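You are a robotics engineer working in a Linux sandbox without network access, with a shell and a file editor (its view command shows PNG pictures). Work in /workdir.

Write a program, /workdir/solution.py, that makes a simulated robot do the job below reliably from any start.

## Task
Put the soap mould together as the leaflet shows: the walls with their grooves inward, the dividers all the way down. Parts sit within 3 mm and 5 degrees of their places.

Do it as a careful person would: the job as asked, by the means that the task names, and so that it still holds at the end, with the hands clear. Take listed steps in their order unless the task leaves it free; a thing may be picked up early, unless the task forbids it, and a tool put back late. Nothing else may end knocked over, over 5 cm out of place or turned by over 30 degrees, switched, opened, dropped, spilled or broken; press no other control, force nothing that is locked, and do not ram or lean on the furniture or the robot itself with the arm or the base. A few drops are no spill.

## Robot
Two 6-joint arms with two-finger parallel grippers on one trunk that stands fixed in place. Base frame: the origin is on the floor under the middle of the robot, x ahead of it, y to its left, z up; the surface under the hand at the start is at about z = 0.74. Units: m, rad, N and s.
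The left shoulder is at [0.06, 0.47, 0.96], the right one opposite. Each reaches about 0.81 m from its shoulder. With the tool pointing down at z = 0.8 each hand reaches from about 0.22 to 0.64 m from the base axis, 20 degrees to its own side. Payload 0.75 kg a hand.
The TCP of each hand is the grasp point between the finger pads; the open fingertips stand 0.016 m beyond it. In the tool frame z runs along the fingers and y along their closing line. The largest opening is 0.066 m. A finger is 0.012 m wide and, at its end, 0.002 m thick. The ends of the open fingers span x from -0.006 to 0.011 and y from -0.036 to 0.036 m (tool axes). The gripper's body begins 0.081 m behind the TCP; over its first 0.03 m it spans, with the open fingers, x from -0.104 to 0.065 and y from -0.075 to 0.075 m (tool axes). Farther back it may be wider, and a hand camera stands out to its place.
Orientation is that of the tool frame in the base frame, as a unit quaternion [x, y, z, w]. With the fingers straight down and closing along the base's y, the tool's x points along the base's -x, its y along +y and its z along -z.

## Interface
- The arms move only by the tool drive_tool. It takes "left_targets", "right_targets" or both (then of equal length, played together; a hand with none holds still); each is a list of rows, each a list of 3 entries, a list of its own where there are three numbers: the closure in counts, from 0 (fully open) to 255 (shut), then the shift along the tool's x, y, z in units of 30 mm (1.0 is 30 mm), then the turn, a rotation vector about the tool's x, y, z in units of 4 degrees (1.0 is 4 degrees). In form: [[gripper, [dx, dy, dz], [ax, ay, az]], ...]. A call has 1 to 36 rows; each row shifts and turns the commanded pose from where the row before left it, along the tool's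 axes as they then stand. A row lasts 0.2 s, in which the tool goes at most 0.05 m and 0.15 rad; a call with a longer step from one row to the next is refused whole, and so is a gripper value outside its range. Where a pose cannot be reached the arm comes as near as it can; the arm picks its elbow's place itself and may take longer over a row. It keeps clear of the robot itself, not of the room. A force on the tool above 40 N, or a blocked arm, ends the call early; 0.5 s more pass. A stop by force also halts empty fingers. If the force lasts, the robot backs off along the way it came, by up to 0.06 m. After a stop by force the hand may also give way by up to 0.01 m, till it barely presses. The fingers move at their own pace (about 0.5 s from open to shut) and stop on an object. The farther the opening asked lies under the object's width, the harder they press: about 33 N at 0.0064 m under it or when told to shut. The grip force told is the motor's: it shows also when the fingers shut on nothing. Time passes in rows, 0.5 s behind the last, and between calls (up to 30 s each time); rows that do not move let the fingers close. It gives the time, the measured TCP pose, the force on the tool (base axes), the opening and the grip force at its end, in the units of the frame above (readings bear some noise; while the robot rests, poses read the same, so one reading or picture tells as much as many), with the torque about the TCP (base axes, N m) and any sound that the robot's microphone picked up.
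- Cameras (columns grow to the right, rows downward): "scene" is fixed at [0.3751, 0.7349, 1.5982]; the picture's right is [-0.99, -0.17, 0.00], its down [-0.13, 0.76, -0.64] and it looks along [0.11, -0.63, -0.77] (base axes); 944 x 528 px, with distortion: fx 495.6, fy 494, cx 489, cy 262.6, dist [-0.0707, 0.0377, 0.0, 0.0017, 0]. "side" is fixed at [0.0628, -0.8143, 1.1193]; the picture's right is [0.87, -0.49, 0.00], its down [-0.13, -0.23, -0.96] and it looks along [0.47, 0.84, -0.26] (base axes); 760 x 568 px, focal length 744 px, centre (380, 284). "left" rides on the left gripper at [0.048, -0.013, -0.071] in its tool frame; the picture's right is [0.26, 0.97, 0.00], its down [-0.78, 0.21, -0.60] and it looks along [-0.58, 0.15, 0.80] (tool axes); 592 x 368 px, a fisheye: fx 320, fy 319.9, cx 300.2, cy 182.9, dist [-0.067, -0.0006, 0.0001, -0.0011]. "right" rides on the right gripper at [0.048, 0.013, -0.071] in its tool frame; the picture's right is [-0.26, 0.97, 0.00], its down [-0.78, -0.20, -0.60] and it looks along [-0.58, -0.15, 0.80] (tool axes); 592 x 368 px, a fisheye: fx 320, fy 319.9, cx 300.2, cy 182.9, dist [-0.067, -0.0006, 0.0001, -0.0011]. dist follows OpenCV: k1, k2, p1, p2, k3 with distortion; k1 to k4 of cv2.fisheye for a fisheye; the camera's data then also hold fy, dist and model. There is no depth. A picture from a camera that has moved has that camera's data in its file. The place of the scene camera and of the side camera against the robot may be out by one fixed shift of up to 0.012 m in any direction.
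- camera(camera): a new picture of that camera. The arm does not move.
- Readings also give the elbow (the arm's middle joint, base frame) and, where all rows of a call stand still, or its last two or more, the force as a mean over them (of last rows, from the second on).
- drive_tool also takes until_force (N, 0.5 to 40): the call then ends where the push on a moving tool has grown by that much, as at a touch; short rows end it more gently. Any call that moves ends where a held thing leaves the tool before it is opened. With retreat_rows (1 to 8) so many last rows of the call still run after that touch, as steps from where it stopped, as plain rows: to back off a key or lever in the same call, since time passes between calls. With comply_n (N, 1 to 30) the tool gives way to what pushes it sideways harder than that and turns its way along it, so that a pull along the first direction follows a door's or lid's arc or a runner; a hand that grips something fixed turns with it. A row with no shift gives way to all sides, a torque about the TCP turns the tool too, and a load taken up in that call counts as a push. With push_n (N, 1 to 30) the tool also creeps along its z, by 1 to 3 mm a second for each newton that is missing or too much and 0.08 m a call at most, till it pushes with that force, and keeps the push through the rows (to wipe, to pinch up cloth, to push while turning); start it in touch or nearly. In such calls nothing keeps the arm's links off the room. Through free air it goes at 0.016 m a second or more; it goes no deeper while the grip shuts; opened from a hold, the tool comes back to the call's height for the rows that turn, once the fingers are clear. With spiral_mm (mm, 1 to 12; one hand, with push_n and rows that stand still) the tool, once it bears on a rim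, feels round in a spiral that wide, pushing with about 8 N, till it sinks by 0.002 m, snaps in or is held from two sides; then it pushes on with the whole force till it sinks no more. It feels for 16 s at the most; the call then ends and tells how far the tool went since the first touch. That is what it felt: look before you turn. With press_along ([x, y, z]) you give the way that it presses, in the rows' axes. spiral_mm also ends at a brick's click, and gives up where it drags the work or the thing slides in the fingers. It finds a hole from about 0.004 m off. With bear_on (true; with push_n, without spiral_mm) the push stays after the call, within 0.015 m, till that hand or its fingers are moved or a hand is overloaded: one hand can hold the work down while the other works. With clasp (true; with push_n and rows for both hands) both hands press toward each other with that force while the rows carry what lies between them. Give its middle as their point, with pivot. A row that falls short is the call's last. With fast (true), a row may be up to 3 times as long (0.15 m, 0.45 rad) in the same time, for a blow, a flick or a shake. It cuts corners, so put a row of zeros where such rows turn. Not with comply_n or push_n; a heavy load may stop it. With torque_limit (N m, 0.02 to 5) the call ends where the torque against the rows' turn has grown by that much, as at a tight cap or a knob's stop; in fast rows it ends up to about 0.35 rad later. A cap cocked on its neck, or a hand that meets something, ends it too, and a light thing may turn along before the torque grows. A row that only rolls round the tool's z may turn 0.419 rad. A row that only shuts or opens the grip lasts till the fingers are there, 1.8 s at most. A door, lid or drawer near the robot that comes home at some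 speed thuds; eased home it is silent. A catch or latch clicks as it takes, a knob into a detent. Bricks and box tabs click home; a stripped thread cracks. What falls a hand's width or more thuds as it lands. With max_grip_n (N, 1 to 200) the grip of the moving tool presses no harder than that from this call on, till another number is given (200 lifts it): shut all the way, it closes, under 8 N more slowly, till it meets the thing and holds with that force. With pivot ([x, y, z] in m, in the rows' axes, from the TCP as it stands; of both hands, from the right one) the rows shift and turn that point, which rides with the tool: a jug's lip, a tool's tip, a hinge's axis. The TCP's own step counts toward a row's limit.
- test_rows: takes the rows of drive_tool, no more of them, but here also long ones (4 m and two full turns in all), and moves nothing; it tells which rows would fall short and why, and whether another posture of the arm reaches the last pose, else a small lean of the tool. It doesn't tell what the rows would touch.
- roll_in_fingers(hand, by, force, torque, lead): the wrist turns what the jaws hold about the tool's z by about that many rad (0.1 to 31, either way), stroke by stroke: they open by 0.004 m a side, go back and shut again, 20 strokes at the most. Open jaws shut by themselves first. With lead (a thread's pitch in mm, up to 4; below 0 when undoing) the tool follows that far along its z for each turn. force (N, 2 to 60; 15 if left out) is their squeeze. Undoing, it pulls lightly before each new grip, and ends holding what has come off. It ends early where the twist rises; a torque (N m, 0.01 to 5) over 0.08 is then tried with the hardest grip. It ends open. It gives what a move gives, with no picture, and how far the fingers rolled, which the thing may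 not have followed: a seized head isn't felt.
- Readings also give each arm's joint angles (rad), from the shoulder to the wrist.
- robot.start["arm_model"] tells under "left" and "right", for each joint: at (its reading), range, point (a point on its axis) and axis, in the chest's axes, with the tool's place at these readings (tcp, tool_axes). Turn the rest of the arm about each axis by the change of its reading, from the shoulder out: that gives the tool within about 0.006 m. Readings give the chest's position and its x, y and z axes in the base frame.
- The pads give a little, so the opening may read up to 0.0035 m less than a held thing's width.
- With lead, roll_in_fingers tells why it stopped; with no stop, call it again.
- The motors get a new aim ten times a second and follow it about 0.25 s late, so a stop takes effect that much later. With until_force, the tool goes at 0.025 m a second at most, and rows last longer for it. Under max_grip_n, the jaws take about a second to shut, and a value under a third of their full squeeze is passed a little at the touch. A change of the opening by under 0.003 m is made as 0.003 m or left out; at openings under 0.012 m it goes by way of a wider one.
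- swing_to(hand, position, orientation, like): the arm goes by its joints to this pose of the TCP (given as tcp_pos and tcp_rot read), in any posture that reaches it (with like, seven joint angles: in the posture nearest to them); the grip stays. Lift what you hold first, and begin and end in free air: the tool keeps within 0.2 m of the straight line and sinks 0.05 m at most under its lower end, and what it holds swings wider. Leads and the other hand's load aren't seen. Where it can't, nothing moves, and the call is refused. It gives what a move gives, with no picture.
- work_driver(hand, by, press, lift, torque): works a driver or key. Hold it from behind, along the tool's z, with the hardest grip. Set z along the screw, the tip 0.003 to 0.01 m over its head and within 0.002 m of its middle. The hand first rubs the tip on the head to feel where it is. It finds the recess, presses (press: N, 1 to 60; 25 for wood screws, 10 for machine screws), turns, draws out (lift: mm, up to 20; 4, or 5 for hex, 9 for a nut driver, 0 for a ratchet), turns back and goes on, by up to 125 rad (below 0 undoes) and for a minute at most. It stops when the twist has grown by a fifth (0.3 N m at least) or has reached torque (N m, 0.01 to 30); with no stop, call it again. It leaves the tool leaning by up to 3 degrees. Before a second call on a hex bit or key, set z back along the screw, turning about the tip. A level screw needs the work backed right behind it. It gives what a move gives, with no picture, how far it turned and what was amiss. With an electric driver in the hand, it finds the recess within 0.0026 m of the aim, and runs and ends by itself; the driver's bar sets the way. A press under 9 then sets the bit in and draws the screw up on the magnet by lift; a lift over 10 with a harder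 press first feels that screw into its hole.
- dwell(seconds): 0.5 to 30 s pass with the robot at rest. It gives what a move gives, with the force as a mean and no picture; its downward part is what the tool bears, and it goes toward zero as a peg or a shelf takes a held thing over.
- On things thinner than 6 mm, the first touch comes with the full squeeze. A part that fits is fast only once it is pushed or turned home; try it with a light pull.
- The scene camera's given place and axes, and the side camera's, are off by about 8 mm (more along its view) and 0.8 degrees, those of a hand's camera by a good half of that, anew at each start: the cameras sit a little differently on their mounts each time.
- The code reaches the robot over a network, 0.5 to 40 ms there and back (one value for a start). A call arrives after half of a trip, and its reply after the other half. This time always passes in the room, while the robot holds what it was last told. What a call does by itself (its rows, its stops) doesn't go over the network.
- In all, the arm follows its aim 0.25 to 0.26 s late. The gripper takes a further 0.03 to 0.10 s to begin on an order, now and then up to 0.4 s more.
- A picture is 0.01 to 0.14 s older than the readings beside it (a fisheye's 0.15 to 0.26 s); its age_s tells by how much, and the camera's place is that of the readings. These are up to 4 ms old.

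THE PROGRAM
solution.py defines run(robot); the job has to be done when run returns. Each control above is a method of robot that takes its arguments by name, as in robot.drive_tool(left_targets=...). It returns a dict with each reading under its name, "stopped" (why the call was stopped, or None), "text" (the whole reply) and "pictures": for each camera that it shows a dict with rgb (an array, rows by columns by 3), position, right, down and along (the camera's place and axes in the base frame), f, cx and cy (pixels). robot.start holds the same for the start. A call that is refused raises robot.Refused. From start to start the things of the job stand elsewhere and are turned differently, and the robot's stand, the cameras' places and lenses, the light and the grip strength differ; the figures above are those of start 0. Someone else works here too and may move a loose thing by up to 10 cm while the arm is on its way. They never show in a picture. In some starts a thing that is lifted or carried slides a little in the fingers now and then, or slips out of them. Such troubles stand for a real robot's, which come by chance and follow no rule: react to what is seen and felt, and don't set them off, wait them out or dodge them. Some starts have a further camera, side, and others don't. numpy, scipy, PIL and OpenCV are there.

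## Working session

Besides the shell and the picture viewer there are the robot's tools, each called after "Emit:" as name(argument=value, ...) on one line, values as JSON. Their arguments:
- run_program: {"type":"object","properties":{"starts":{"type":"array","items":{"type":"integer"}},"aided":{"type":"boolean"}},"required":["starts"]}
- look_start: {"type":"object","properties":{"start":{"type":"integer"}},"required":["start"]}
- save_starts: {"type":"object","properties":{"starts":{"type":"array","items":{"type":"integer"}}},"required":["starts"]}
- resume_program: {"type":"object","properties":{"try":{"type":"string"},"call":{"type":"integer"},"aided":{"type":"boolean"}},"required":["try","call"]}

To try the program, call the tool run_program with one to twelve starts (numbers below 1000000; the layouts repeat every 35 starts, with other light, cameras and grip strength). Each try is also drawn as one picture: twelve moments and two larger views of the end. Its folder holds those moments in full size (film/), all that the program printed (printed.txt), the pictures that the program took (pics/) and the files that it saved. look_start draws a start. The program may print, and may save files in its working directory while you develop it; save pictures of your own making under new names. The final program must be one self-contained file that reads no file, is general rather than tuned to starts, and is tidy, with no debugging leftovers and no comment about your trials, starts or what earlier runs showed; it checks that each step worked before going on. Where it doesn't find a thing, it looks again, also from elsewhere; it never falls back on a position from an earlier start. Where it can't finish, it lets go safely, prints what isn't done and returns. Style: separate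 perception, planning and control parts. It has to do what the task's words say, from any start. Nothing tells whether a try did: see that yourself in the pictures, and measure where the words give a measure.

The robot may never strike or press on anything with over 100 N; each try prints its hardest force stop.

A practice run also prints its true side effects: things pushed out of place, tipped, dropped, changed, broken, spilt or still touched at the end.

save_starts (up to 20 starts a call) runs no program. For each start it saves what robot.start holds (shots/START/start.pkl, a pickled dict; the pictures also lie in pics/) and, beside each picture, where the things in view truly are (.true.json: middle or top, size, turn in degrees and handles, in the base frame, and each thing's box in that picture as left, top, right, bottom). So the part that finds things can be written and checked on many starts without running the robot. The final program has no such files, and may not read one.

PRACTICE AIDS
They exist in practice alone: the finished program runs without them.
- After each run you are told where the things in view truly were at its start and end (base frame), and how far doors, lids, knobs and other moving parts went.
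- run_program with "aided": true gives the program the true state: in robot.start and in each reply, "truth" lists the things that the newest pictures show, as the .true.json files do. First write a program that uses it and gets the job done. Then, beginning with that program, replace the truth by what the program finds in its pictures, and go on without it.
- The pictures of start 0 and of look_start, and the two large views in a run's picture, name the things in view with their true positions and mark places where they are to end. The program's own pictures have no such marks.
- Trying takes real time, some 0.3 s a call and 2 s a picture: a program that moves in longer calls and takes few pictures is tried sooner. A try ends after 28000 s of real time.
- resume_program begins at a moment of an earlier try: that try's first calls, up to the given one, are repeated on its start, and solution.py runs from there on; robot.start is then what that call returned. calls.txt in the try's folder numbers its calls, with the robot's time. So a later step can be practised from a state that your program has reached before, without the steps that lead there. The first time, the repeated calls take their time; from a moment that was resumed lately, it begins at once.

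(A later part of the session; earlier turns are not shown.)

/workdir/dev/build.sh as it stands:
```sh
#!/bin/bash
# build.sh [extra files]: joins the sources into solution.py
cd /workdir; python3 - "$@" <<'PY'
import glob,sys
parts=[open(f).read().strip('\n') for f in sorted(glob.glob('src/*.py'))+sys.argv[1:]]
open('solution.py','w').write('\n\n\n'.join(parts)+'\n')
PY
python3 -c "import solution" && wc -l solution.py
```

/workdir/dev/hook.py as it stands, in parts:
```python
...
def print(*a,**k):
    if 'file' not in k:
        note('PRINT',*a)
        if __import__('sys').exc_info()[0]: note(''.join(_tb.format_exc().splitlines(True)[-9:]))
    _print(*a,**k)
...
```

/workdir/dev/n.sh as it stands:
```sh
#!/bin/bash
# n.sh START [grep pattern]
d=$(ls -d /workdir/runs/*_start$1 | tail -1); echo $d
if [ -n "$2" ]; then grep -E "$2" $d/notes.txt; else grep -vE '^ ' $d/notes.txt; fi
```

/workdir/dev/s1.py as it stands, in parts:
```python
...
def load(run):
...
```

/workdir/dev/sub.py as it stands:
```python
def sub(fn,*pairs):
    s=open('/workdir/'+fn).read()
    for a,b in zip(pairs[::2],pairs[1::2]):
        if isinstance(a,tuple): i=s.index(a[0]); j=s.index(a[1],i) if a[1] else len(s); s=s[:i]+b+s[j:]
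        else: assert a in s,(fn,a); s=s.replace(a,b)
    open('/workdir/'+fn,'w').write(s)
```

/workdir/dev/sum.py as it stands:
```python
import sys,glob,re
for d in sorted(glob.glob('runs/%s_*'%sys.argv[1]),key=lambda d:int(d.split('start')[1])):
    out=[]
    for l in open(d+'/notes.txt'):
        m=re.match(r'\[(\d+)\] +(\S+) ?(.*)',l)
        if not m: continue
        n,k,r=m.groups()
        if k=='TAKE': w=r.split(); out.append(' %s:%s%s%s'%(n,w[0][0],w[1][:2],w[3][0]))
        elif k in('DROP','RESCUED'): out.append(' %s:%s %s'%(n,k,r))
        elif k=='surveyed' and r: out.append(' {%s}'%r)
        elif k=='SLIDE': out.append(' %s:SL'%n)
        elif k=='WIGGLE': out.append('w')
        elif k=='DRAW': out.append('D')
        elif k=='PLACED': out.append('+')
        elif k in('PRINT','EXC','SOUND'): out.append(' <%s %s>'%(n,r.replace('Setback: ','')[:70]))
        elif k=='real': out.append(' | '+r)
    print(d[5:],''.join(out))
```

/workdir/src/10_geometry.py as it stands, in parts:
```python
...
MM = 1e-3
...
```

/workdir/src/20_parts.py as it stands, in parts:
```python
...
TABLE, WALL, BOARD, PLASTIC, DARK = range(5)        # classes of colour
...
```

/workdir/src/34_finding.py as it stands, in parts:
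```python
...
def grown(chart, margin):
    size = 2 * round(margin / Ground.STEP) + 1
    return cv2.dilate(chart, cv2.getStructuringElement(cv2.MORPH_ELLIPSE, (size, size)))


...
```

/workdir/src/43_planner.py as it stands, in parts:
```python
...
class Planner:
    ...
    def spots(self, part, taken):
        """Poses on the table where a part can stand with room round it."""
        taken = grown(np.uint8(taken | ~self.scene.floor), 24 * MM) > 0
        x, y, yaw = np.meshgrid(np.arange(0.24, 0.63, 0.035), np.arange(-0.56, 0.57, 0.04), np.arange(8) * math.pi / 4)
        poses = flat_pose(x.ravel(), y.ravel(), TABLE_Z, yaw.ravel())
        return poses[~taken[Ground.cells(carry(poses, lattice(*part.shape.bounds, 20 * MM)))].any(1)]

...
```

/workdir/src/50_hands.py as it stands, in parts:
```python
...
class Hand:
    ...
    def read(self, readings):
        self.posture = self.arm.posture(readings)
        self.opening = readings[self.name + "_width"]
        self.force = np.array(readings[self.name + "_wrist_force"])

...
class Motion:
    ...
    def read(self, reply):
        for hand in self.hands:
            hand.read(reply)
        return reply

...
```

View /workdir/v/m.png

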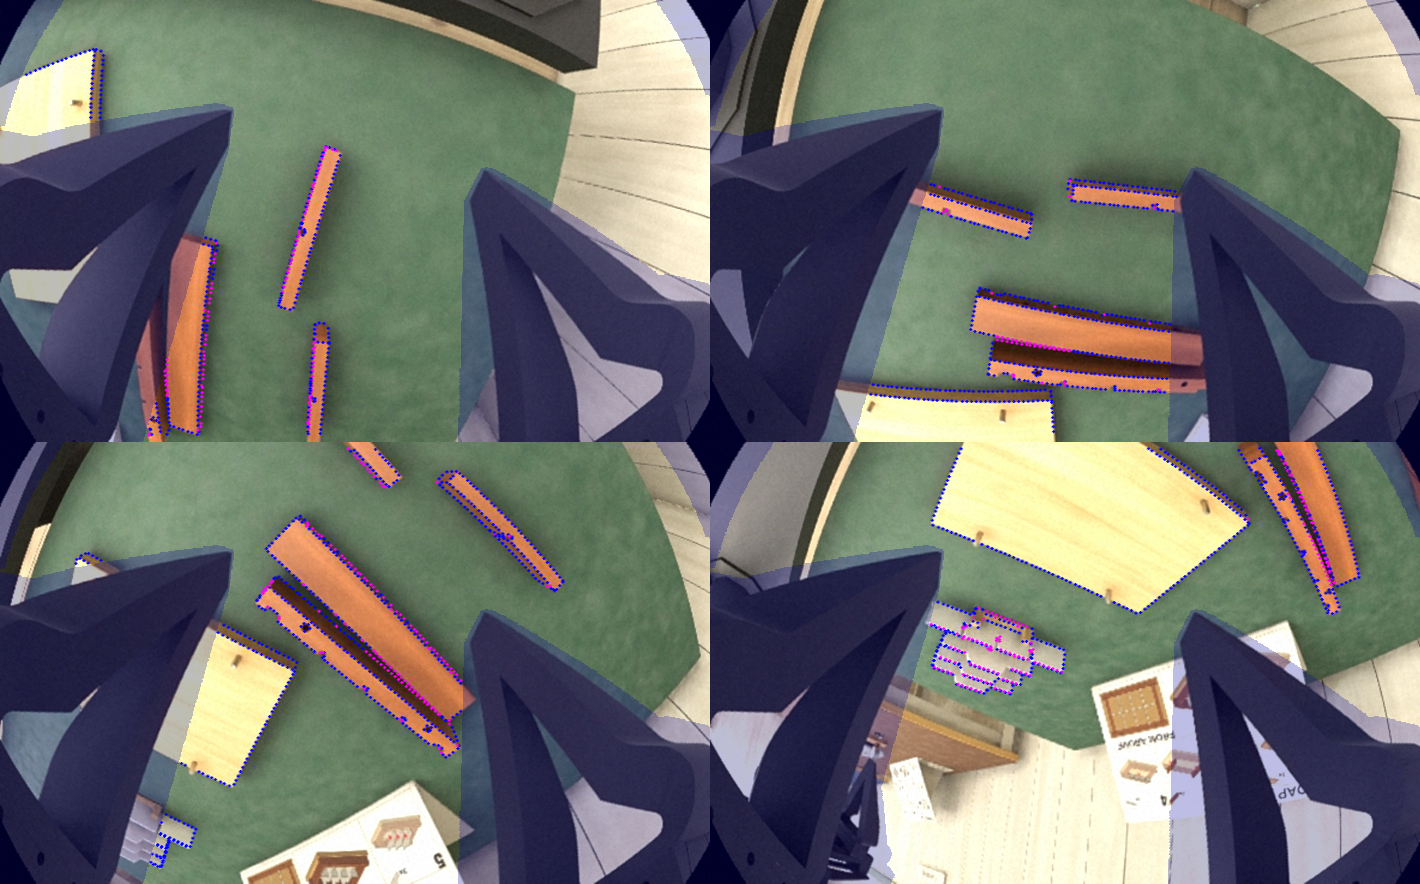

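```bash
cd /workdir; cat > /tmp/e.py <<'E'
exec(open('/workdir/dev/sub.py').read())
sub('src/43_planner.py',
'''        """Poses on the table where a part can stand with room round it."""
        taken = grown(np.uint8(taken | ~self.scene.floor), 24 * MM) > 0
''','''        """Poses on the table where a part can stand with room round it; a divider needs room to tip over as well."""
        taken = grown(np.uint8(taken | ~self.scene.floor), (24 if part.shape.colour == WALL else 80) * MM) > 0
''')
E
python3 /tmp/e.py; mkdir -p bak/src_b; cp src/* bak/src_b/; dev/build.sh dev/hook.py; rm -f runs/01[0-7]*/log.pkl runs/020*/log.pkl; du -sh runs
```

```text
2868 solution.py
1.1G	runs
```

Emit:
run_program(starts=[29,30,31,32,33,34,0,1,2,3,4,5], aided=true)

```text
start 29: the program ran to its end; ended at 943 s after 525 calls; force stops 0; side effects: none; picture: runs/022_start29/film.png
truly, at the start (base frame, m): soap mould base middle [0.445, -0.006, 0.765], turned 13.0 degrees; long side wall middle [0.526, 0.18, 0.762], turned 177.0 degrees; short end wall middle [0.511, 0.303, 0.762], turned 1.0 degrees; long side wall middle [0.526, 0.258, 0.762], turned 4.0 degrees; short end wall middle [0.389, 0.412, 0.762], turned -35.0 degrees; long divider middle [0.554, -0.209, 0.768], turned -20.0 degrees; short divider middle [0.538, -0.252, 0.777], turned -20.0 degrees; short divider middle [0.522, -0.296, 0.777], turned -20.0 degrees; short divider middle [0.506, -0.339, 0.777], turned -20.0 degrees; divider rack middle [0.53, -0.274, 0.754], turned -110.0 degrees
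truly, at the end (base frame, m): soap mould base middle [0.352, 0.03, 0.765], turned 1.0 degrees; long side wall middle [0.353, -0.059, 0.79], turned -179.0 degrees; short end wall middle [0.477, 0.031, 0.79], turned -89.0 degrees; long side wall middle [0.35, 0.119, 0.79], turned 1.0 degrees; short end wall middle [0.227, 0.028, 0.79], turned 91.0 degrees; long divider middle [0.352, 0.029, 0.79], turned 1.0 degrees; short divider middle [0.411, 0.029, 0.799], turned 91.0 degrees; short divider middle [0.352, 0.029, 0.799], turned 91.0 degrees; short divider middle [0.292, 0.029, 0.799], turned 91.0 degrees; divider rack middle [0.527, -0.277, 0.754], turned -110.0 degrees
Setback: a move was stopped: stopped in row 9 (right hand): the held thing left the tool; the commanded pose is now the measured one
The mould is complete.

start 30: the program ran to its end; ended at 753 s after 441 calls; force stops 0; side effects: none; picture: runs/022_start30/film.png
truly, at the start (base frame, m): soap mould base middle [0.574, -0.049, 0.765], turned -126.0 degrees; long side wall middle [0.551, 0.194, 0.762], turned -5.0 degrees; short end wall middle [0.608, 0.308, 0.762], turned -7.0 degrees; long side wall middle [0.521, 0.257, 0.762], turned 177.0 degrees; short end wall middle [0.499, 0.446, 0.762], turned -164.0 degrees; long divider middle [0.535, -0.34, 0.768], turned 26.0 degrees; short divider middle [0.555, -0.381, 0.777], turned 26.0 degrees; short divider middle [0.576, -0.422, 0.777], turned 26.0 degrees; short divider middle [0.596, -0.464, 0.777], turned 26.0 degrees
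truly, at the end (base frame, m): soap mould base middle [0.354, 0.037, 0.765], turned -176.0 degrees; long side wall middle [0.349, 0.127, 0.79], turned 4.0 degrees; short end wall middle [0.48, 0.046, 0.79], turned -86.0 degrees; long side wall middle [0.36, -0.051, 0.79], turned -176.0 degrees; short end wall middle [0.23, 0.03, 0.79], turned 94.0 degrees; long divider middle [0.355, 0.039, 0.79], turned 4.0 degrees; short divider middle [0.355, 0.039, 0.799], turned 94.0 degrees; short divider middle [0.295, 0.035, 0.799], turned 94.0 degrees; short divider middle [0.414, 0.043, 0.799], turned 94.0 degrees; divider rack middle [0.563, -0.397, 0.754], turned -63.0 degrees
The mould is complete.

start 31: the program ran to its end; ended at 863 s after 485 calls; force stops 0; side effects: none; picture: runs/022_start31/film.png
truly, at the start (base frame, m): soap mould base middle [0.544, -0.043, 0.765], turned 174.0 degrees; long side wall middle [0.473, 0.181, 0.762], turned -23.0 degrees; short end wall middle [0.509, 0.286, 0.762], turned 4.0 degrees; long side wall middle [0.486, 0.434, 0.762], turned 172.0 degrees; short end wall middle [0.553, 0.351, 0.762], turned 168.0 degrees; long divider middle [0.463, -0.251, 0.768], turned 10.0 degrees; short divider middle [0.471, -0.296, 0.777], turned 10.0 degrees; short divider middle [0.479, -0.342, 0.777], turned 10.0 degrees; short divider middle [0.487, -0.387, 0.777], turned 10.0 degrees; divider rack middle [0.475, -0.319, 0.754], turned -80.0 degrees
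truly, at the end (base frame, m): soap mould base middle [0.346, 0.033, 0.765], turned 180.0 degrees; long side wall middle [0.347, 0.123, 0.79], turned 0.0 degrees; short end wall middle [0.471, 0.034, 0.79], turned -90.0 degrees; long side wall middle [0.346, -0.056, 0.79], turned 180.0 degrees; short end wall middle [0.22, 0.033, 0.79], turned 90.0 degrees; long divider middle [0.346, 0.034, 0.79], turned 0.0 degrees; short divider middle [0.286, 0.034, 0.799], turned 90.0 degrees; short divider middle [0.346, 0.035, 0.799], turned 89.0 degrees; short divider middle [0.406, 0.034, 0.799], turned -90.0 degrees; divider rack middle [0.474, -0.317, 0.754], turned -80.0 degrees
Setback: the base is not where it was
The mould is complete.

start 32: the program ran to its end; ended at 877 s after 485 calls; force stops 0; side effects: none; picture: runs/022_start32/film.png
truly, at the start (base frame, m): soap mould base middle [0.543, -0.104, 0.765], turned 43.0 degrees; long side wall middle [0.565, 0.157, 0.762], turned 13.0 degrees; short end wall middle [0.541, 0.307, 0.762], turned 10.0 degrees; long side wall middle [0.596, 0.239, 0.762], turned 5.0 degrees; short end wall middle [0.62, 0.403, 0.762], turned -158.0 degrees; long divider middle [0.566, -0.382, 0.768], turned -11.0 degrees; short divider middle [0.557, -0.427, 0.777], turned -11.0 degrees; short divider middle [0.548, -0.472, 0.777], turned -11.0 degrees; short divider middle [0.539, -0.518, 0.777], turned -11.0 degrees; divider rack middle [0.553, -0.45, 0.754], turned -101.0 degrees
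truly, at the end (base frame, m): soap mould base middle [0.352, 0.046, 0.765], turned 1.0 degrees; long side wall middle [0.355, -0.043, 0.79], turned -179.0 degrees; short end wall middle [0.479, 0.049, 0.79], turned -89.0 degrees; long side wall middle [0.35, 0.135, 0.79], turned 1.0 degrees; short end wall middle [0.227, 0.043, 0.79], turned 91.0 degrees; long divider middle [0.353, 0.046, 0.79], turned 1.0 degrees; short divider middle [0.413, 0.048, 0.799], turned 92.0 degrees; short divider middle [0.293, 0.044, 0.799], turned 92.0 degrees; short divider middle [0.352, 0.046, 0.799], turned 91.0 degrees; divider rack middle [0.553, -0.448, 0.754], turned -102.0 degrees
Setback: the long divider has been moved
The mould is complete.

start 33: the program ran to its end; ended at 729 s after 425 calls; force stops 0; side effects: none; picture: runs/022_start33/film.png
truly, at the start (base frame, m): soap mould base middle [0.587, -0.04, 0.765], turned 155.0 degrees; long side wall middle [0.537, 0.176, 0.762], turned -10.0 degrees; short end wall middle [0.494, 0.473, 0.762], turned 160.0 degrees; long side wall middle [0.468, 0.3, 0.762], turned -177.0 degrees; short end wall middle [0.403, 0.381, 0.762], turned -7.0 degrees; long divider middle [0.446, -0.284, 0.768], turned -22.0 degrees; short divider middle [0.429, -0.326, 0.777], turned -22.0 degrees; short divider middle [0.411, -0.369, 0.777], turned -22.0 degrees; short divider middle [0.394, -0.412, 0.777], turned -22.0 degrees; divider rack middle [0.42, -0.348, 0.754], turned -112.0 degrees
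truly, at the end (base frame, m): soap mould base middle [0.359, 0.036, 0.765], turned 179.0 degrees; long side wall middle [0.361, 0.125, 0.79], turned -1.0 degrees; short end wall middle [0.234, 0.039, 0.79], turned 89.0 degrees; long side wall middle [0.358, -0.054, 0.79], turned 179.0 degrees; short end wall middle [0.485, 0.035, 0.79], turned -91.0 degrees; long divider middle [0.36, 0.037, 0.79], turned -1.0 degrees; short divider middle [0.299, 0.037, 0.799], turned -91.0 degrees; short divider middle [0.36, 0.037, 0.799], turned -91.0 degrees; short divider middle [0.42, 0.037, 0.799], turned -91.0 degrees; divider rack middle [0.42, -0.346, 0.754], turned -112.0 degrees
The mould is complete.

start 34: the program ran to its end; ended at 911 s after 524 calls; force stops 1, the hardest at 40 N; side effects: none; picture: runs/022_start34/film.png
truly, at the start (base frame, m): soap mould base middle [0.43, -0.048, 0.765], turned -69.0 degrees; long side wall middle [0.57, 0.17, 0.762], turned 0.0 degrees; short end wall middle [0.458, 0.309, 0.762], turned 170.0 degrees; long side wall middle [0.54, 0.236, 0.762], turned 5.0 degrees; short end wall middle [0.506, 0.421, 0.762], turned 176.0 degrees; long divider middle [0.467, -0.305, 0.768], turned -6.0 degrees; short divider middle [0.463, -0.351, 0.777], turned -6.0 degrees; short divider middle [0.458, -0.397, 0.777], turned -6.0 degrees; short divider middle [0.454, -0.443, 0.777], turned -6.0 degrees; divider rack middle [0.461, -0.374, 0.754], turned -96.0 degrees
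truly, at the end (base frame, m): soap mould base middle [0.355, 0.023, 0.765], turned -3.0 degrees; long side wall middle [0.36, 0.112, 0.79], turned -3.0 degrees; short end wall middle [0.48, 0.016, 0.79], turned -93.0 degrees; long side wall middle [0.35, -0.066, 0.79], turned 177.0 degrees; short end wall middle [0.229, 0.031, 0.79], turned 87.0 degrees; long divider middle [0.355, 0.024, 0.79], turned 177.0 degrees; short divider middle [0.295, 0.027, 0.799], turned 87.0 degrees; short divider middle [0.355, 0.024, 0.799], turned -93.0 degrees; short divider middle [0.416, 0.02, 0.799], turned -93.0 degrees; divider rack middle [0.46, -0.375, 0.754], turned -95.0 degrees
Setback: a move was stopped: stopped in row 5 (right hand): the force on the tool passed its limit at 40 N (the readings are from after the stop); the commanded pose is now the measured one
Setback: the short divider is not all the way down
The mould is complete.

start 0: the program ran to its end; ended at 765 s after 433 calls; force stops 0; side effects: none; picture: runs/022_start0/film.png
truly, at the start (base frame, m): soap mould base middle [0.484, -0.012, 0.765], turned -165.0 degrees; long side wall middle [0.509, 0.175, 0.762], turned 6.0 degrees; short end wall middle [0.433, 0.435, 0.762], turned 17.0 degrees; long side wall middle [0.543, 0.262, 0.762], turned -11.0 degrees; short end wall middle [0.45, 0.352, 0.762], turned 17.0 degrees; long divider middle [0.482, -0.247, 0.768], turned 27.0 degrees; short divider middle [0.503, -0.288, 0.777], turned 27.0 degrees; short divider middle [0.524, -0.329, 0.777], turned 27.0 degrees; short divider middle [0.545, -0.37, 0.777], turned 27.0 degrees; divider rack middle [0.513, -0.308, 0.754], turned -63.0 degrees
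truly, at the end (base frame, m): soap mould base middle [0.354, 0.019, 0.765], turned -179.0 degrees; long side wall middle [0.355, -0.069, 0.79], turned -179.0 degrees; short end wall middle [0.48, 0.02, 0.79], turned -89.0 degrees; long side wall middle [0.353, 0.109, 0.79], turned 1.0 degrees; short end wall middle [0.229, 0.02, 0.79], turned 91.0 degrees; long divider middle [0.354, 0.021, 0.79], turned 0.0 degrees; short divider middle [0.354, 0.02, 0.799], turned 91.0 degrees; short divider middle [0.294, 0.02, 0.799], turned 91.0 degrees; short divider middle [0.414, 0.022, 0.799], turned 91.0 degrees; divider rack middle [0.51, -0.304, 0.754], turned -63.0 degrees
The mould is complete.

start 1: the program ran to its end; ended at 861 s after 477 calls; force stops 0; side effects: none; picture: runs/022_start1/film.png
truly, at the start (base frame, m): soap mould base middle [0.489, -0.142, 0.765], turned 5.0 degrees; long side wall middle [0.533, 0.071, 0.762], turned -165.0 degrees; short end wall middle [0.534, 0.235, 0.762], turned -171.0 degrees; long side wall middle [0.521, 0.155, 0.762], turned 3.0 degrees; short end wall middle [0.454, 0.37, 0.762], turned 80.0 degrees; long divider middle [0.472, -0.381, 0.768], turned 16.0 degrees; short divider middle [0.485, -0.425, 0.777], turned 16.0 degrees; short divider middle [0.497, -0.469, 0.777], turned 16.0 degrees; short divider middle [0.509, -0.514, 0.777], turned 16.0 degrees; divider rack middle [0.491, -0.447, 0.754], turned -74.0 degrees
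truly, at the end (base frame, m): soap mould base middle [0.366, 0.013, 0.765], turned 0.0 degrees; long side wall middle [0.367, -0.076, 0.79], turned -180.0 degrees; short end wall middle [0.241, 0.014, 0.79], turned 90.0 degrees; long side wall middle [0.367, 0.102, 0.79], turned 0.0 degrees; short end wall middle [0.493, 0.014, 0.79], turned -90.0 degrees; long divider middle [0.367, 0.014, 0.79], turned -180.0 degrees; short divider middle [0.427, 0.014, 0.799], turned -90.0 degrees; short divider middle [0.307, 0.014, 0.799], turned 90.0 degrees; short divider middle [0.366, 0.014, 0.799], turned -90.0 degrees; divider rack middle [0.489, -0.442, 0.754], turned -74.0 degrees
The mould is complete.

start 2: the program ran to its end; ended at 722 s after 417 calls; force stops 0; side effects: none; picture: runs/022_start2/film.png
truly, at the start (base frame, m): soap mould base middle [0.548, -0.056, 0.765], turned 172.0 degrees; long side wall middle [0.526, 0.213, 0.762], turned 9.0 degrees; short end wall middle [0.569, 0.333, 0.762], turned 1.0 degrees; long side wall middle [0.577, 0.386, 0.762], turned -3.0 degrees; short end wall middle [0.43, 0.52, 0.762], turned 2.0 degrees; long divider middle [0.516, -0.276, 0.768], turned 15.0 degrees; short divider middle [0.527, -0.32, 0.777], turned 15.0 degrees; short divider middle [0.539, -0.365, 0.777], turned 15.0 degrees; short divider middle [0.55, -0.409, 0.777], turned 15.0 degrees; divider rack middle [0.533, -0.342, 0.754], turned -75.0 degrees
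truly, at the end (base frame, m): soap mould base middle [0.353, 0.04, 0.765], turned -179.0 degrees; long side wall middle [0.355, -0.049, 0.79], turned -179.0 degrees; short end wall middle [0.48, 0.042, 0.79], turned -89.0 degrees; long side wall middle [0.352, 0.129, 0.79], turned 1.0 degrees; short end wall middle [0.228, 0.039, 0.79], turned 91.0 degrees; long divider middle [0.353, 0.04, 0.79], turned 1.0 degrees; short divider middle [0.293, 0.039, 0.799], turned 91.0 degrees; short divider middle [0.353, 0.04, 0.799], turned 91.0 degrees; short divider middle [0.413, 0.041, 0.799], turned 91.0 degrees; divider rack middle [0.531, -0.337, 0.754], turned -76.0 degrees
The mould is complete.

start 3: the program ran to its end; ended at 830 s after 479 calls; force stops 0; side effects: none; picture: runs/022_start3/film.png
truly, at the start (base frame, m): soap mould base middle [0.512, -0.006, 0.765], turned 22.0 degrees; long side wall middle [0.661, 0.238, 0.762], turned -4.0 degrees; short end wall middle [0.612, 0.381, 0.762], turned -177.0 degrees; long side wall middle [0.593, 0.306, 0.762], turned -3.0 degrees; short end wall middle [0.58, 0.486, 0.762], turned -29.0 degrees; long divider middle [0.577, -0.286, 0.768], turned 19.0 degrees; short divider middle [0.592, -0.329, 0.777], turned 19.0 degrees; short divider middle [0.607, -0.373, 0.777], turned 19.0 degrees; short divider middle [0.622, -0.416, 0.777], turned 19.0 degrees; divider rack middle [0.6, -0.351, 0.754], turned -71.0 degrees
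truly, at the end (base frame, m): soap mould base middle [0.349, 0.039, 0.765], turned -1.0 degrees; long side wall middle [0.351, 0.128, 0.79], turned -1.0 degrees; short end wall middle [0.224, 0.041, 0.79], turned 89.0 degrees; long side wall middle [0.348, -0.05, 0.79], turned 179.0 degrees; short end wall middle [0.475, 0.037, 0.79], turned -91.0 degrees; long divider middle [0.35, 0.04, 0.79], turned -1.0 degrees; short divider middle [0.289, 0.042, 0.799], turned 89.0 degrees; short divider middle [0.35, 0.041, 0.799], turned 89.0 degrees; short divider middle [0.41, 0.04, 0.799], turned 89.0 degrees; divider rack middle [0.599, -0.35, 0.754], turned -71.0 degrees
Setback: a move was stopped: stopped in row 8 (right hand): the held thing left the tool; the commanded pose is now the measured one
The mould is complete.

start 4: the program ran to its end; ended at 777 s after 430 calls; force stops 0; side effects: none; picture: runs/022_start4/film.png
truly, at the start (base frame, m): soap mould base middle [0.518, -0.081, 0.765], turned 162.0 degrees; long side wall middle [0.596, 0.128, 0.762], turned 5.0 degrees; short end wall middle [0.46, 0.266, 0.762], turned 30.0 degrees; long side wall middle [0.495, 0.187, 0.762], turned 0.0 degrees; short end wall middle [0.437, 0.428, 0.762], turned 141.0 degrees; long divider middle [0.509, -0.359, 0.768], turned 21.0 degrees; short divider middle [0.526, -0.402, 0.777], turned 21.0 degrees; short divider middle [0.542, -0.446, 0.777], turned 21.0 degrees; short divider middle [0.558, -0.489, 0.777], turned 21.0 degrees; divider rack middle [0.534, -0.424, 0.754], turned -69.0 degrees
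truly, at the end (base frame, m): soap mould base middle [0.358, 0.033, 0.765], turned 180.0 degrees; long side wall middle [0.358, -0.056, 0.79], turned 179.0 degrees; short end wall middle [0.233, 0.035, 0.79], turned 89.0 degrees; long side wall middle [0.359, 0.122, 0.79], turned 0.0 degrees; short end wall middle [0.484, 0.033, 0.79], turned -91.0 degrees; long divider middle [0.358, 0.034, 0.79], turned 0.0 degrees; short divider middle [0.358, 0.035, 0.799], turned 90.0 degrees; short divider middle [0.298, 0.034, 0.799], turned 90.0 degrees; short divider middle [0.418, 0.034, 0.799], turned 90.0 degrees; divider rack middle [0.53, -0.416, 0.754], turned -71.0 degrees
The mould is complete.

start 5: the program ran to its end; ended at 1348 s after 796 calls; force stops 0; side effects: none; picture: runs/022_start5/film.png
truly, at the start (base frame, m): soap mould base middle [0.579, -0.137, 0.765], turned 99.0 degrees; long side wall middle [0.554, 0.071, 0.762], turned 3.0 degrees; short end wall middle [0.501, 0.34, 0.762], turned -99.0 degrees; long side wall middle [0.541, 0.178, 0.762], turned -4.0 degrees; short end wall middle [0.576, 0.366, 0.762], turned -77.0 degrees; long divider middle [0.59, -0.399, 0.768], turned -15.0 degrees; short divider middle [0.578, -0.443, 0.777], turned -15.0 degrees; short divider middle [0.566, -0.488, 0.777], turned -15.0 degrees; short divider middle [0.554, -0.532, 0.777], turned -15.0 degrees
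truly, at the end (base frame, m): soap mould base middle [0.353, 0.033, 0.765], turned 177.0 degrees; long side wall middle [0.349, -0.055, 0.79], turned 177.0 degrees; short end wall middle [0.228, 0.039, 0.79], turned 87.0 degrees; long side wall middle [0.358, 0.123, 0.79], turned -3.0 degrees; short end wall middle [0.479, 0.029, 0.79], turned -93.0 degrees; long divider middle [0.353, 0.034, 0.79], turned -2.0 degrees; short divider middle [0.414, 0.032, 0.799], turned 88.0 degrees; short divider middle [0.353, 0.035, 0.799], turned 88.0 degrees; short divider middle [0.293, 0.036, 0.799], turned 87.0 degrees; divider rack middle [0.572, -0.466, 0.754], turned -105.0 degrees
Setback: a move was stopped: stopped in row 5 (left hand): the held thing left the tool; the commanded pose is now the measured one
Setback: a move was stopped: stopped in row 8 (left hand): the held thing left the tool; the commanded pose is now the measured one
Setback: a move was stopped: stopped in row 4 (left hand): the held thing left the tool; the commanded pose is now the measured one
Setback: a move was stopped: stopped in row 4 (left hand): the held thing left the tool; the commanded pose is now the measured one
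Setback: a move was stopped: stopped in row 5 (right hand): the held thing left the tool; the commanded pose is now the measured one
Setback: the short divider is not where it was
The mould is complete.
```

```bash
cd /workdir; python3 dev/sum.py 022 | cut -c1-900; ls runs/022_start5 | grep -v look; cat > dev/chk.py <<'E'
# final truth of aided tries against the places
import sys,glob,pickle,numpy as np
for d in sorted(glob.glob('runs/%s_*'%sys.argv[1]),key=lambda d:int(d.split('start')[1])):
    try: L=pickle.load(open(d+'/log.pkl','rb'))
    except Exception as e: print(d,e); continue
    T=[o['truth'] for _,_,o in L if o.get('truth')]
    if not T: print(d,'no truth'); continue
    T=max(T[-20:],key=len); b=[t for t in T if 'base' in t['name']][0]; a=np.radians(b['yaw']); R=np.array([[np.cos(a),np.sin(a)],[-np.sin(a),np.cos(a)]])
    out=[]
    for t in T:
        n=t['name']
        if 'base' in n or 'rack' in n: continue
        x,y=R@(np.array(t['centre'][:2])-b['centre'][:2])*1000; z=(t['centre'][2]-b['centre'][2])*1000; yaw=(t['yaw']-b['yaw'])
        P={'long side wall':[(0,89,25.5,0),(0,-89,25.5,180)],'short end wall':[(125.5,0,25.5,-90),(-125.5,0,25.5,90)],'long divider':[(0,0,25,0),(0,0,25,180)],'short divider':[(k,0,34,s) for k in(-60,0,60) for s in (90,-90)]}[n]
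        e=min((np.linalg.norm([x-p[0],y-p[1],z-p[2]])+abs((yaw-p[3]+180)%360-180),np.linalg.norm([x-p[0],y-p[1],z-p[2]]),abs((yaw-p[3]+180)%360-180)) for p in P)
        out.append(e[1:])
    print(d[5:],len(out),'worst %.1f mm %.0f deg'%tuple(np.max(out,0)))
E
python3 dev/chk.py 022
```

```text
022_start0  35:SL 61:lsi0+ 98:lsi1+ 143:len3+ 185:len2+ 234:rlo4+ 271:rsh7+ 313:rsh6+ 356:rsh5+ <433 The mould is complete.> | 915 s, cpu 58 s
022_start1  35:lsiA 55:lsiA 73:SL 101:lsi0+ 148:lsi1+ 189:len3+ 228:len2+ 267:rlo4+ 310:rsh7+ 352:rsh6+ 396:rsh5+ <477 The mould is complete.> | 1012 s, cpu 62 s
022_start2  35:SL 62:lsi1+ 99:lsi0+ 137:len2+ 177:len3+ 215:rlo4+ 255:rsh5+ 295:rsh6+ 337:rsh7+ <417 The mould is complete.> | 858 s, cpu 55 s
022_start3  35:SL 62:lsi0+ 99:lsi1+ 151:len3+ 193:len2+ 236:rlo4 <248 a move was stopped: stopped in row 8 (right hand): the held thing left> {LOOSE long divider [ 575. -283.  768.] [20.  0. -0.]} 288:rlo4+ 329:rsh7+ 364:rsh6+ 408:rsh5+ <479 The mould is complete.> | 978 s, cpu 60 s
022_start4  35:lsiA 58:SL 87:lsi1+ 124:lsi0+ 161:len2w+ 202:len3+ 240:rlo4+ 277:rsh5+ 315:rsh6+ 353:rsh7+ <430 The mould is complete.> | 896 s, cpu 57 s
022_start5  35:lsiA 57:SL <76 a move was stopped: stopped in row 5 (left hand): the held thing left > 119:SL <136 a move was stopped: stopped in row 8 (left hand): the held thing left > 179:SL <196 a move was stopped: stopped in row 4 (left hand): the held thing left > 239:SL <256 a move was stopped: stopped in row 4 (left hand): the held thing left > 299:SL <318 a move was stopped: stopped in row 5 (right hand): the held thing left> 361:SL 387:lsi1w+ 428:lsi0+ 470:len2+ 510:len3+ 552:rlo4+ 588:rsh5w+ 629:rsh6 <634 the short divider is not where it was> 669:rsh6+ 709:rsh7+ <796 The mould is complete.> | 1396 s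, cpu 94 s
022_start29  35:SL 61:lsi1+ 107:lsi0+ 153:len3+ 198:len2ww+ 244:rlo4+ 285:rsh7+ 335:rsh6 <348 a move was stopped: stopped in row 9 (right hand): the held thing left> {LOOSE short divider [ 500. -321.  772.] [160.  -0. -89.]} 387:rshE 398:lsh6+ 442:rsh5ww+ <525 The mould is complete.> | 1104 s, cpu 72 s
022_start30  35:SL 63:lsi0+ 99:lsi1+ 139:len3+ 186:len2+ 232:rlo4+ 277:rsh7+ 315:rsh6+ 353:rsh5+ <441 The mould is complete.> | 903 s, cpu 57 s
022_start31  35:SL <47 the base is not where it was> 86:SL 114:lsi1+ 150:lsi0+ 192:len2+ 229:len3+ 267:rlo4+ 317:rsh5+ 361:rsh6w+ 409:rsh7+ <485 The mould is complete.> | 1012 s, cpu 63 s
022_start32  35:lsiA 55:SL 84:lsi0+ 120:lsi1w+ 166:len3+ 204:len2+ 243:rlo4 <247 the long divider has been moved> 283:rlo4+ 323:rsh7+ 369:rsh6+ 407:rsh5+ <485 The mould is complete.> | 1009 s, cpu 62 s
022_start33  35:SL 63:lsi1+ 98:lsi0+ 135:len2+ 172:len3+ 221:rlo4+ 260:rsh5+ 301:rsh6ww+ 352:rsh7+ <425 The mould is complete.> | 921 s, cpu 58 s
022_start34  35:SL <55 a move was stopped: stopped in row 5 (right hand): the force on the to> 98:SL 125:lsi1+ 166:lsi0w+ 224:len2w+ 266:len3wD+ 323:rlo4+ 360:rsh5+ 397:rsh6+ 441:rsh7ww <487 the short divider is not all the way down> <524 The mould is complete.> | 1097 s, cpu 65 s
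calls.txt
film
film.png
lags.pkl
log.pkl
notes.txt
pics
printed.txt
solution.py
states.pkl
022_start0 8 worst 3.3 mm 1 deg
022_start1 8 worst 1.9 mm 0 deg
022_start2 8 worst 1.6 mm 0 deg
022_start3 8 worst 2.3 mm 0 deg
022_start4 8 worst 2.1 mm 1 degTraceback (most recent call last):
  File "/workdir/dev/chk.py", line 14, in <module>
    P={'long side wall':[(0,89,25.5,0),(0,-89,25.5,180)],'short end wall':[(125.5,0,25.5,-90),(-125.5,0,25.5,90)],'long divider':[(0,0,25,0),(0,0,25,180)],'short divider':[(k,0,34,s) for k in(-60,0,60) for s in (90,-90)]}[n]
      ~~~~~~~~~~~~~~~~~~~~~~~~~~~~~~~~~~~~~~~~~~~~~~~~~~~~~~~~~~~~~~~~~~~~~~~~~~~~~~~~~~~~~~~~~~~~~~~~~~~~~~~~~~~~~~~~~~~~~~~~~~~~~~~~~~~~~~~~~~~~~~~~~~~~~~~~~~~~~~~~~~~~~~~~~~~~~~~~~~~~~~~~~~~~~~~~~~~~~~~~~~~~~~~~~~~~~~~^^^
KeyError: 'leaflet'
```

```bash
cd /workdir; sed -i "s/if 'base' in n or 'rack' in n/if 'base' in n or 'rack' in n or 'leaf' in n/" dev/chk.py; python3 dev/chk.py 022 | tr '\n' ';'; echo; dev/n.sh 5 'SLIDE|slid|PRINT|look base' | cut -c1-150 | head -40; dev/n.sh 34 'SLIDE|slid|PRINT' | cut -c1-150;  cat dev/slides.py | head -30
```

```text
022_start0 8 worst 3.3 mm 1 deg;022_start1 8 worst 1.9 mm 0 deg;022_start2 8 worst 1.6 mm 0 deg;022_start3 8 worst 2.3 mm 0 deg;022_start4 8 worst 2.1 mm 1 deg;022_start5 8 worst 2.7 mm 1 deg;022_start29 8 worst 2.3 mm 0 deg;022_start30 8 worst 2.3 mm 0 deg;022_start31 8 worst 2.0 mm 1 deg;022_start32 8 worst 1.8 mm 1 deg;022_start33 8 worst 2.3 mm 0 deg;022_start34 8 worst 1.7 mm 0 deg;
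/workdir/runs/022_start5
[57] SLIDE [0.01 0.01] [ 0.58 -0.13] 99 -> [ 0.44 -0.02] 149
[63]   look base 246/265 corr l[ 0.8  0.6 -1. ] r[-0.4 -1.2 -1.4]
[69]   look base 176/187 corr l[ 0.7  1.5 -0.8] r[-0.8 -0.8 -0.2]
[73]   look base 148/155 corr l[ 1.3  0.4 -0.6] r[-0.9 -0.3 -0.1]
[76] PRINT Setback: a move was stopped: stopped in row 5 (left hand): the held thing left the tool; the commanded pose is now the measured one
[76]   File "solution.py", line 2519, in slide_base
[119] SLIDE [0.01 0.01] [ 0.54 -0.1 ] 108 -> [0.35 0.04] 180
[124]   look base 171/171 corr l[ 0.1  1.1 -2.4] r[-0.  -1.2 -1.3]
[130]   look base 101/102 corr l[ 0.9  0.3 -1. ] r[-0.8 -0.1 -0.8]
[134]   look base 85/85 corr l[ 1.   0.3 -0.6] r[-1.3  0.3 -0.2]
[136] PRINT Setback: a move was stopped: stopped in row 8 (left hand): the held thing left the tool; the commanded pose is now the measured one
[136]   File "solution.py", line 2519, in slide_base
[179] SLIDE [0.01 0.01] [ 0.53 -0.1 ] 110 -> [0.35 0.04] 180
[184]   look base 207/208 corr l[ 0.3  0.7 -1.9] r[-0.1 -1.  -1.6]
[189]   look base 103/104 corr l[ 1.   0.3 -1.3] r[-0.9  0.  -1. ]
[193]   look base 86/86 corr l[ 1.   0.3 -0.6] r[-1.4  0.5  0. ]
[196] PRINT Setback: a move was stopped: stopped in row 4 (left hand): the held thing left the tool; the commanded pose is now the measured one
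[196]   File "solution.py", line 2519, in slide_base
[239] SLIDE [0.01 0.01] [ 0.52 -0.08] 111 -> [0.35 0.04] 180
[244]   look base 208/208 corr l[ 0.6  1.1 -1.8] r[-0.3 -1.2 -1.6]
[249]   look base 100/100 corr l[ 1.   0.4 -0.9] r[-1.1 -0.1 -0.7]
[253]   look base 86/86 corr l[ 1.1  0.4 -0.7] r[-1.5  0.4  0. ]
[256] PRINT Setback: a move was stopped: stopped in row 4 (left hand): the held thing left the tool; the commanded pose is now the measured one
[256]   File "solution.py", line 2519, in slide_base
[299] SLIDE [0.01 0.01] [ 0.49 -0.06] 115 -> [0.35 0.04] 180
[304]   look base 206/206 corr l[ 0.5  1.6 -1.6] r[-0.3 -1.4 -0.5]
[309]   look base 99/100 corr l[ 1.   0.6 -1.3] r[-0.9 -0.5 -0.3]
[313]   look base 86/86 corr l[ 1.4  0.7 -1. ] r[-1.2  0.1 -0.1]
[318] PRINT Setback: a move was stopped: stopped in row 5 (right hand): the held thing left the tool; the commanded pose is now the measured one
[318]   File "solution.py", line 2519, in slide_base
[361] SLIDE [0.01 0.01] [ 0.41 -0.01] 142 -> [0.35 0.04] 180
[366]   look base 376/378 corr l[ 0.   0.7 -2.4] r[-0.2 -0.3 -0. ]
[371]   look base 313/324 corr l[ 0.   0.8 -2.6] r[-0.1 -0.6 -0.2]
[376]   look base 262/264 corr l[ 0.2  0.4 -2.4] r[-0.3 -0.2 -0. ]
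[387]   look base 267/279 corr l[ 0.4  0.7 -2. ] r[ 0.  -0.5  0.3]
[387]   slid, off by [-0.28 -2.92] -2.5
[634] PRINT Setback: the short divider is not where it was
[796] PRINT The mould is complete.
/workdir/runs/022_start34
[35] SLIDE [0.01 0.01] [ 0.43 -0.04] 111 -> [ 0.4  -0.02] 180
[55] PRINT Setback: a move was stopped: stopped in row 5 (right hand): the force on the tool passed its limit at 40 N (the readings are from after the
[55]   File "solution.py", line 2519, in slide_base
[98] SLIDE [0.01 0.01] [ 0.43 -0.05] 122 -> [0.35 0.03] 180
[125]   slid, off by [ 0.96 -3.69] -2.7
[487] PRINT Setback: the short divider is not all the way down
[524] PRINT The mould is complete.
import sys,glob,re,numpy as np
for d in sorted(glob.glob('runs/%s_*'%sys.argv[1]),key=lambda d:int(d.split('start')[1])):
    last=None;k=0
    for l in open(d+'/notes.txt'):
        if 'TAKE' in l: name=l.split()[3]; k+=1
        m=re.search(r'\[(\d+)\] +taken.*grip \[(.*?)\]',l)
        if m: last=np.r_[np.array(m[2].split(),float),0,0,0]; first=1
        m=re.search(r'\[(\d+)\] +miss.*grip \[(.*?)\] \[(.*?)\]',l)
        if m:
            g=np.array((m[2]+' '+m[3]).split(),float); dd=g-last
            if np.abs(dd[:3]).max()>3 or first and np.abs(dd[3:]).max()>2.5: print(d[5:],m[1],'take',k,name,'first' if first else '',np.round(dd,1))
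            last=g; first=0
```

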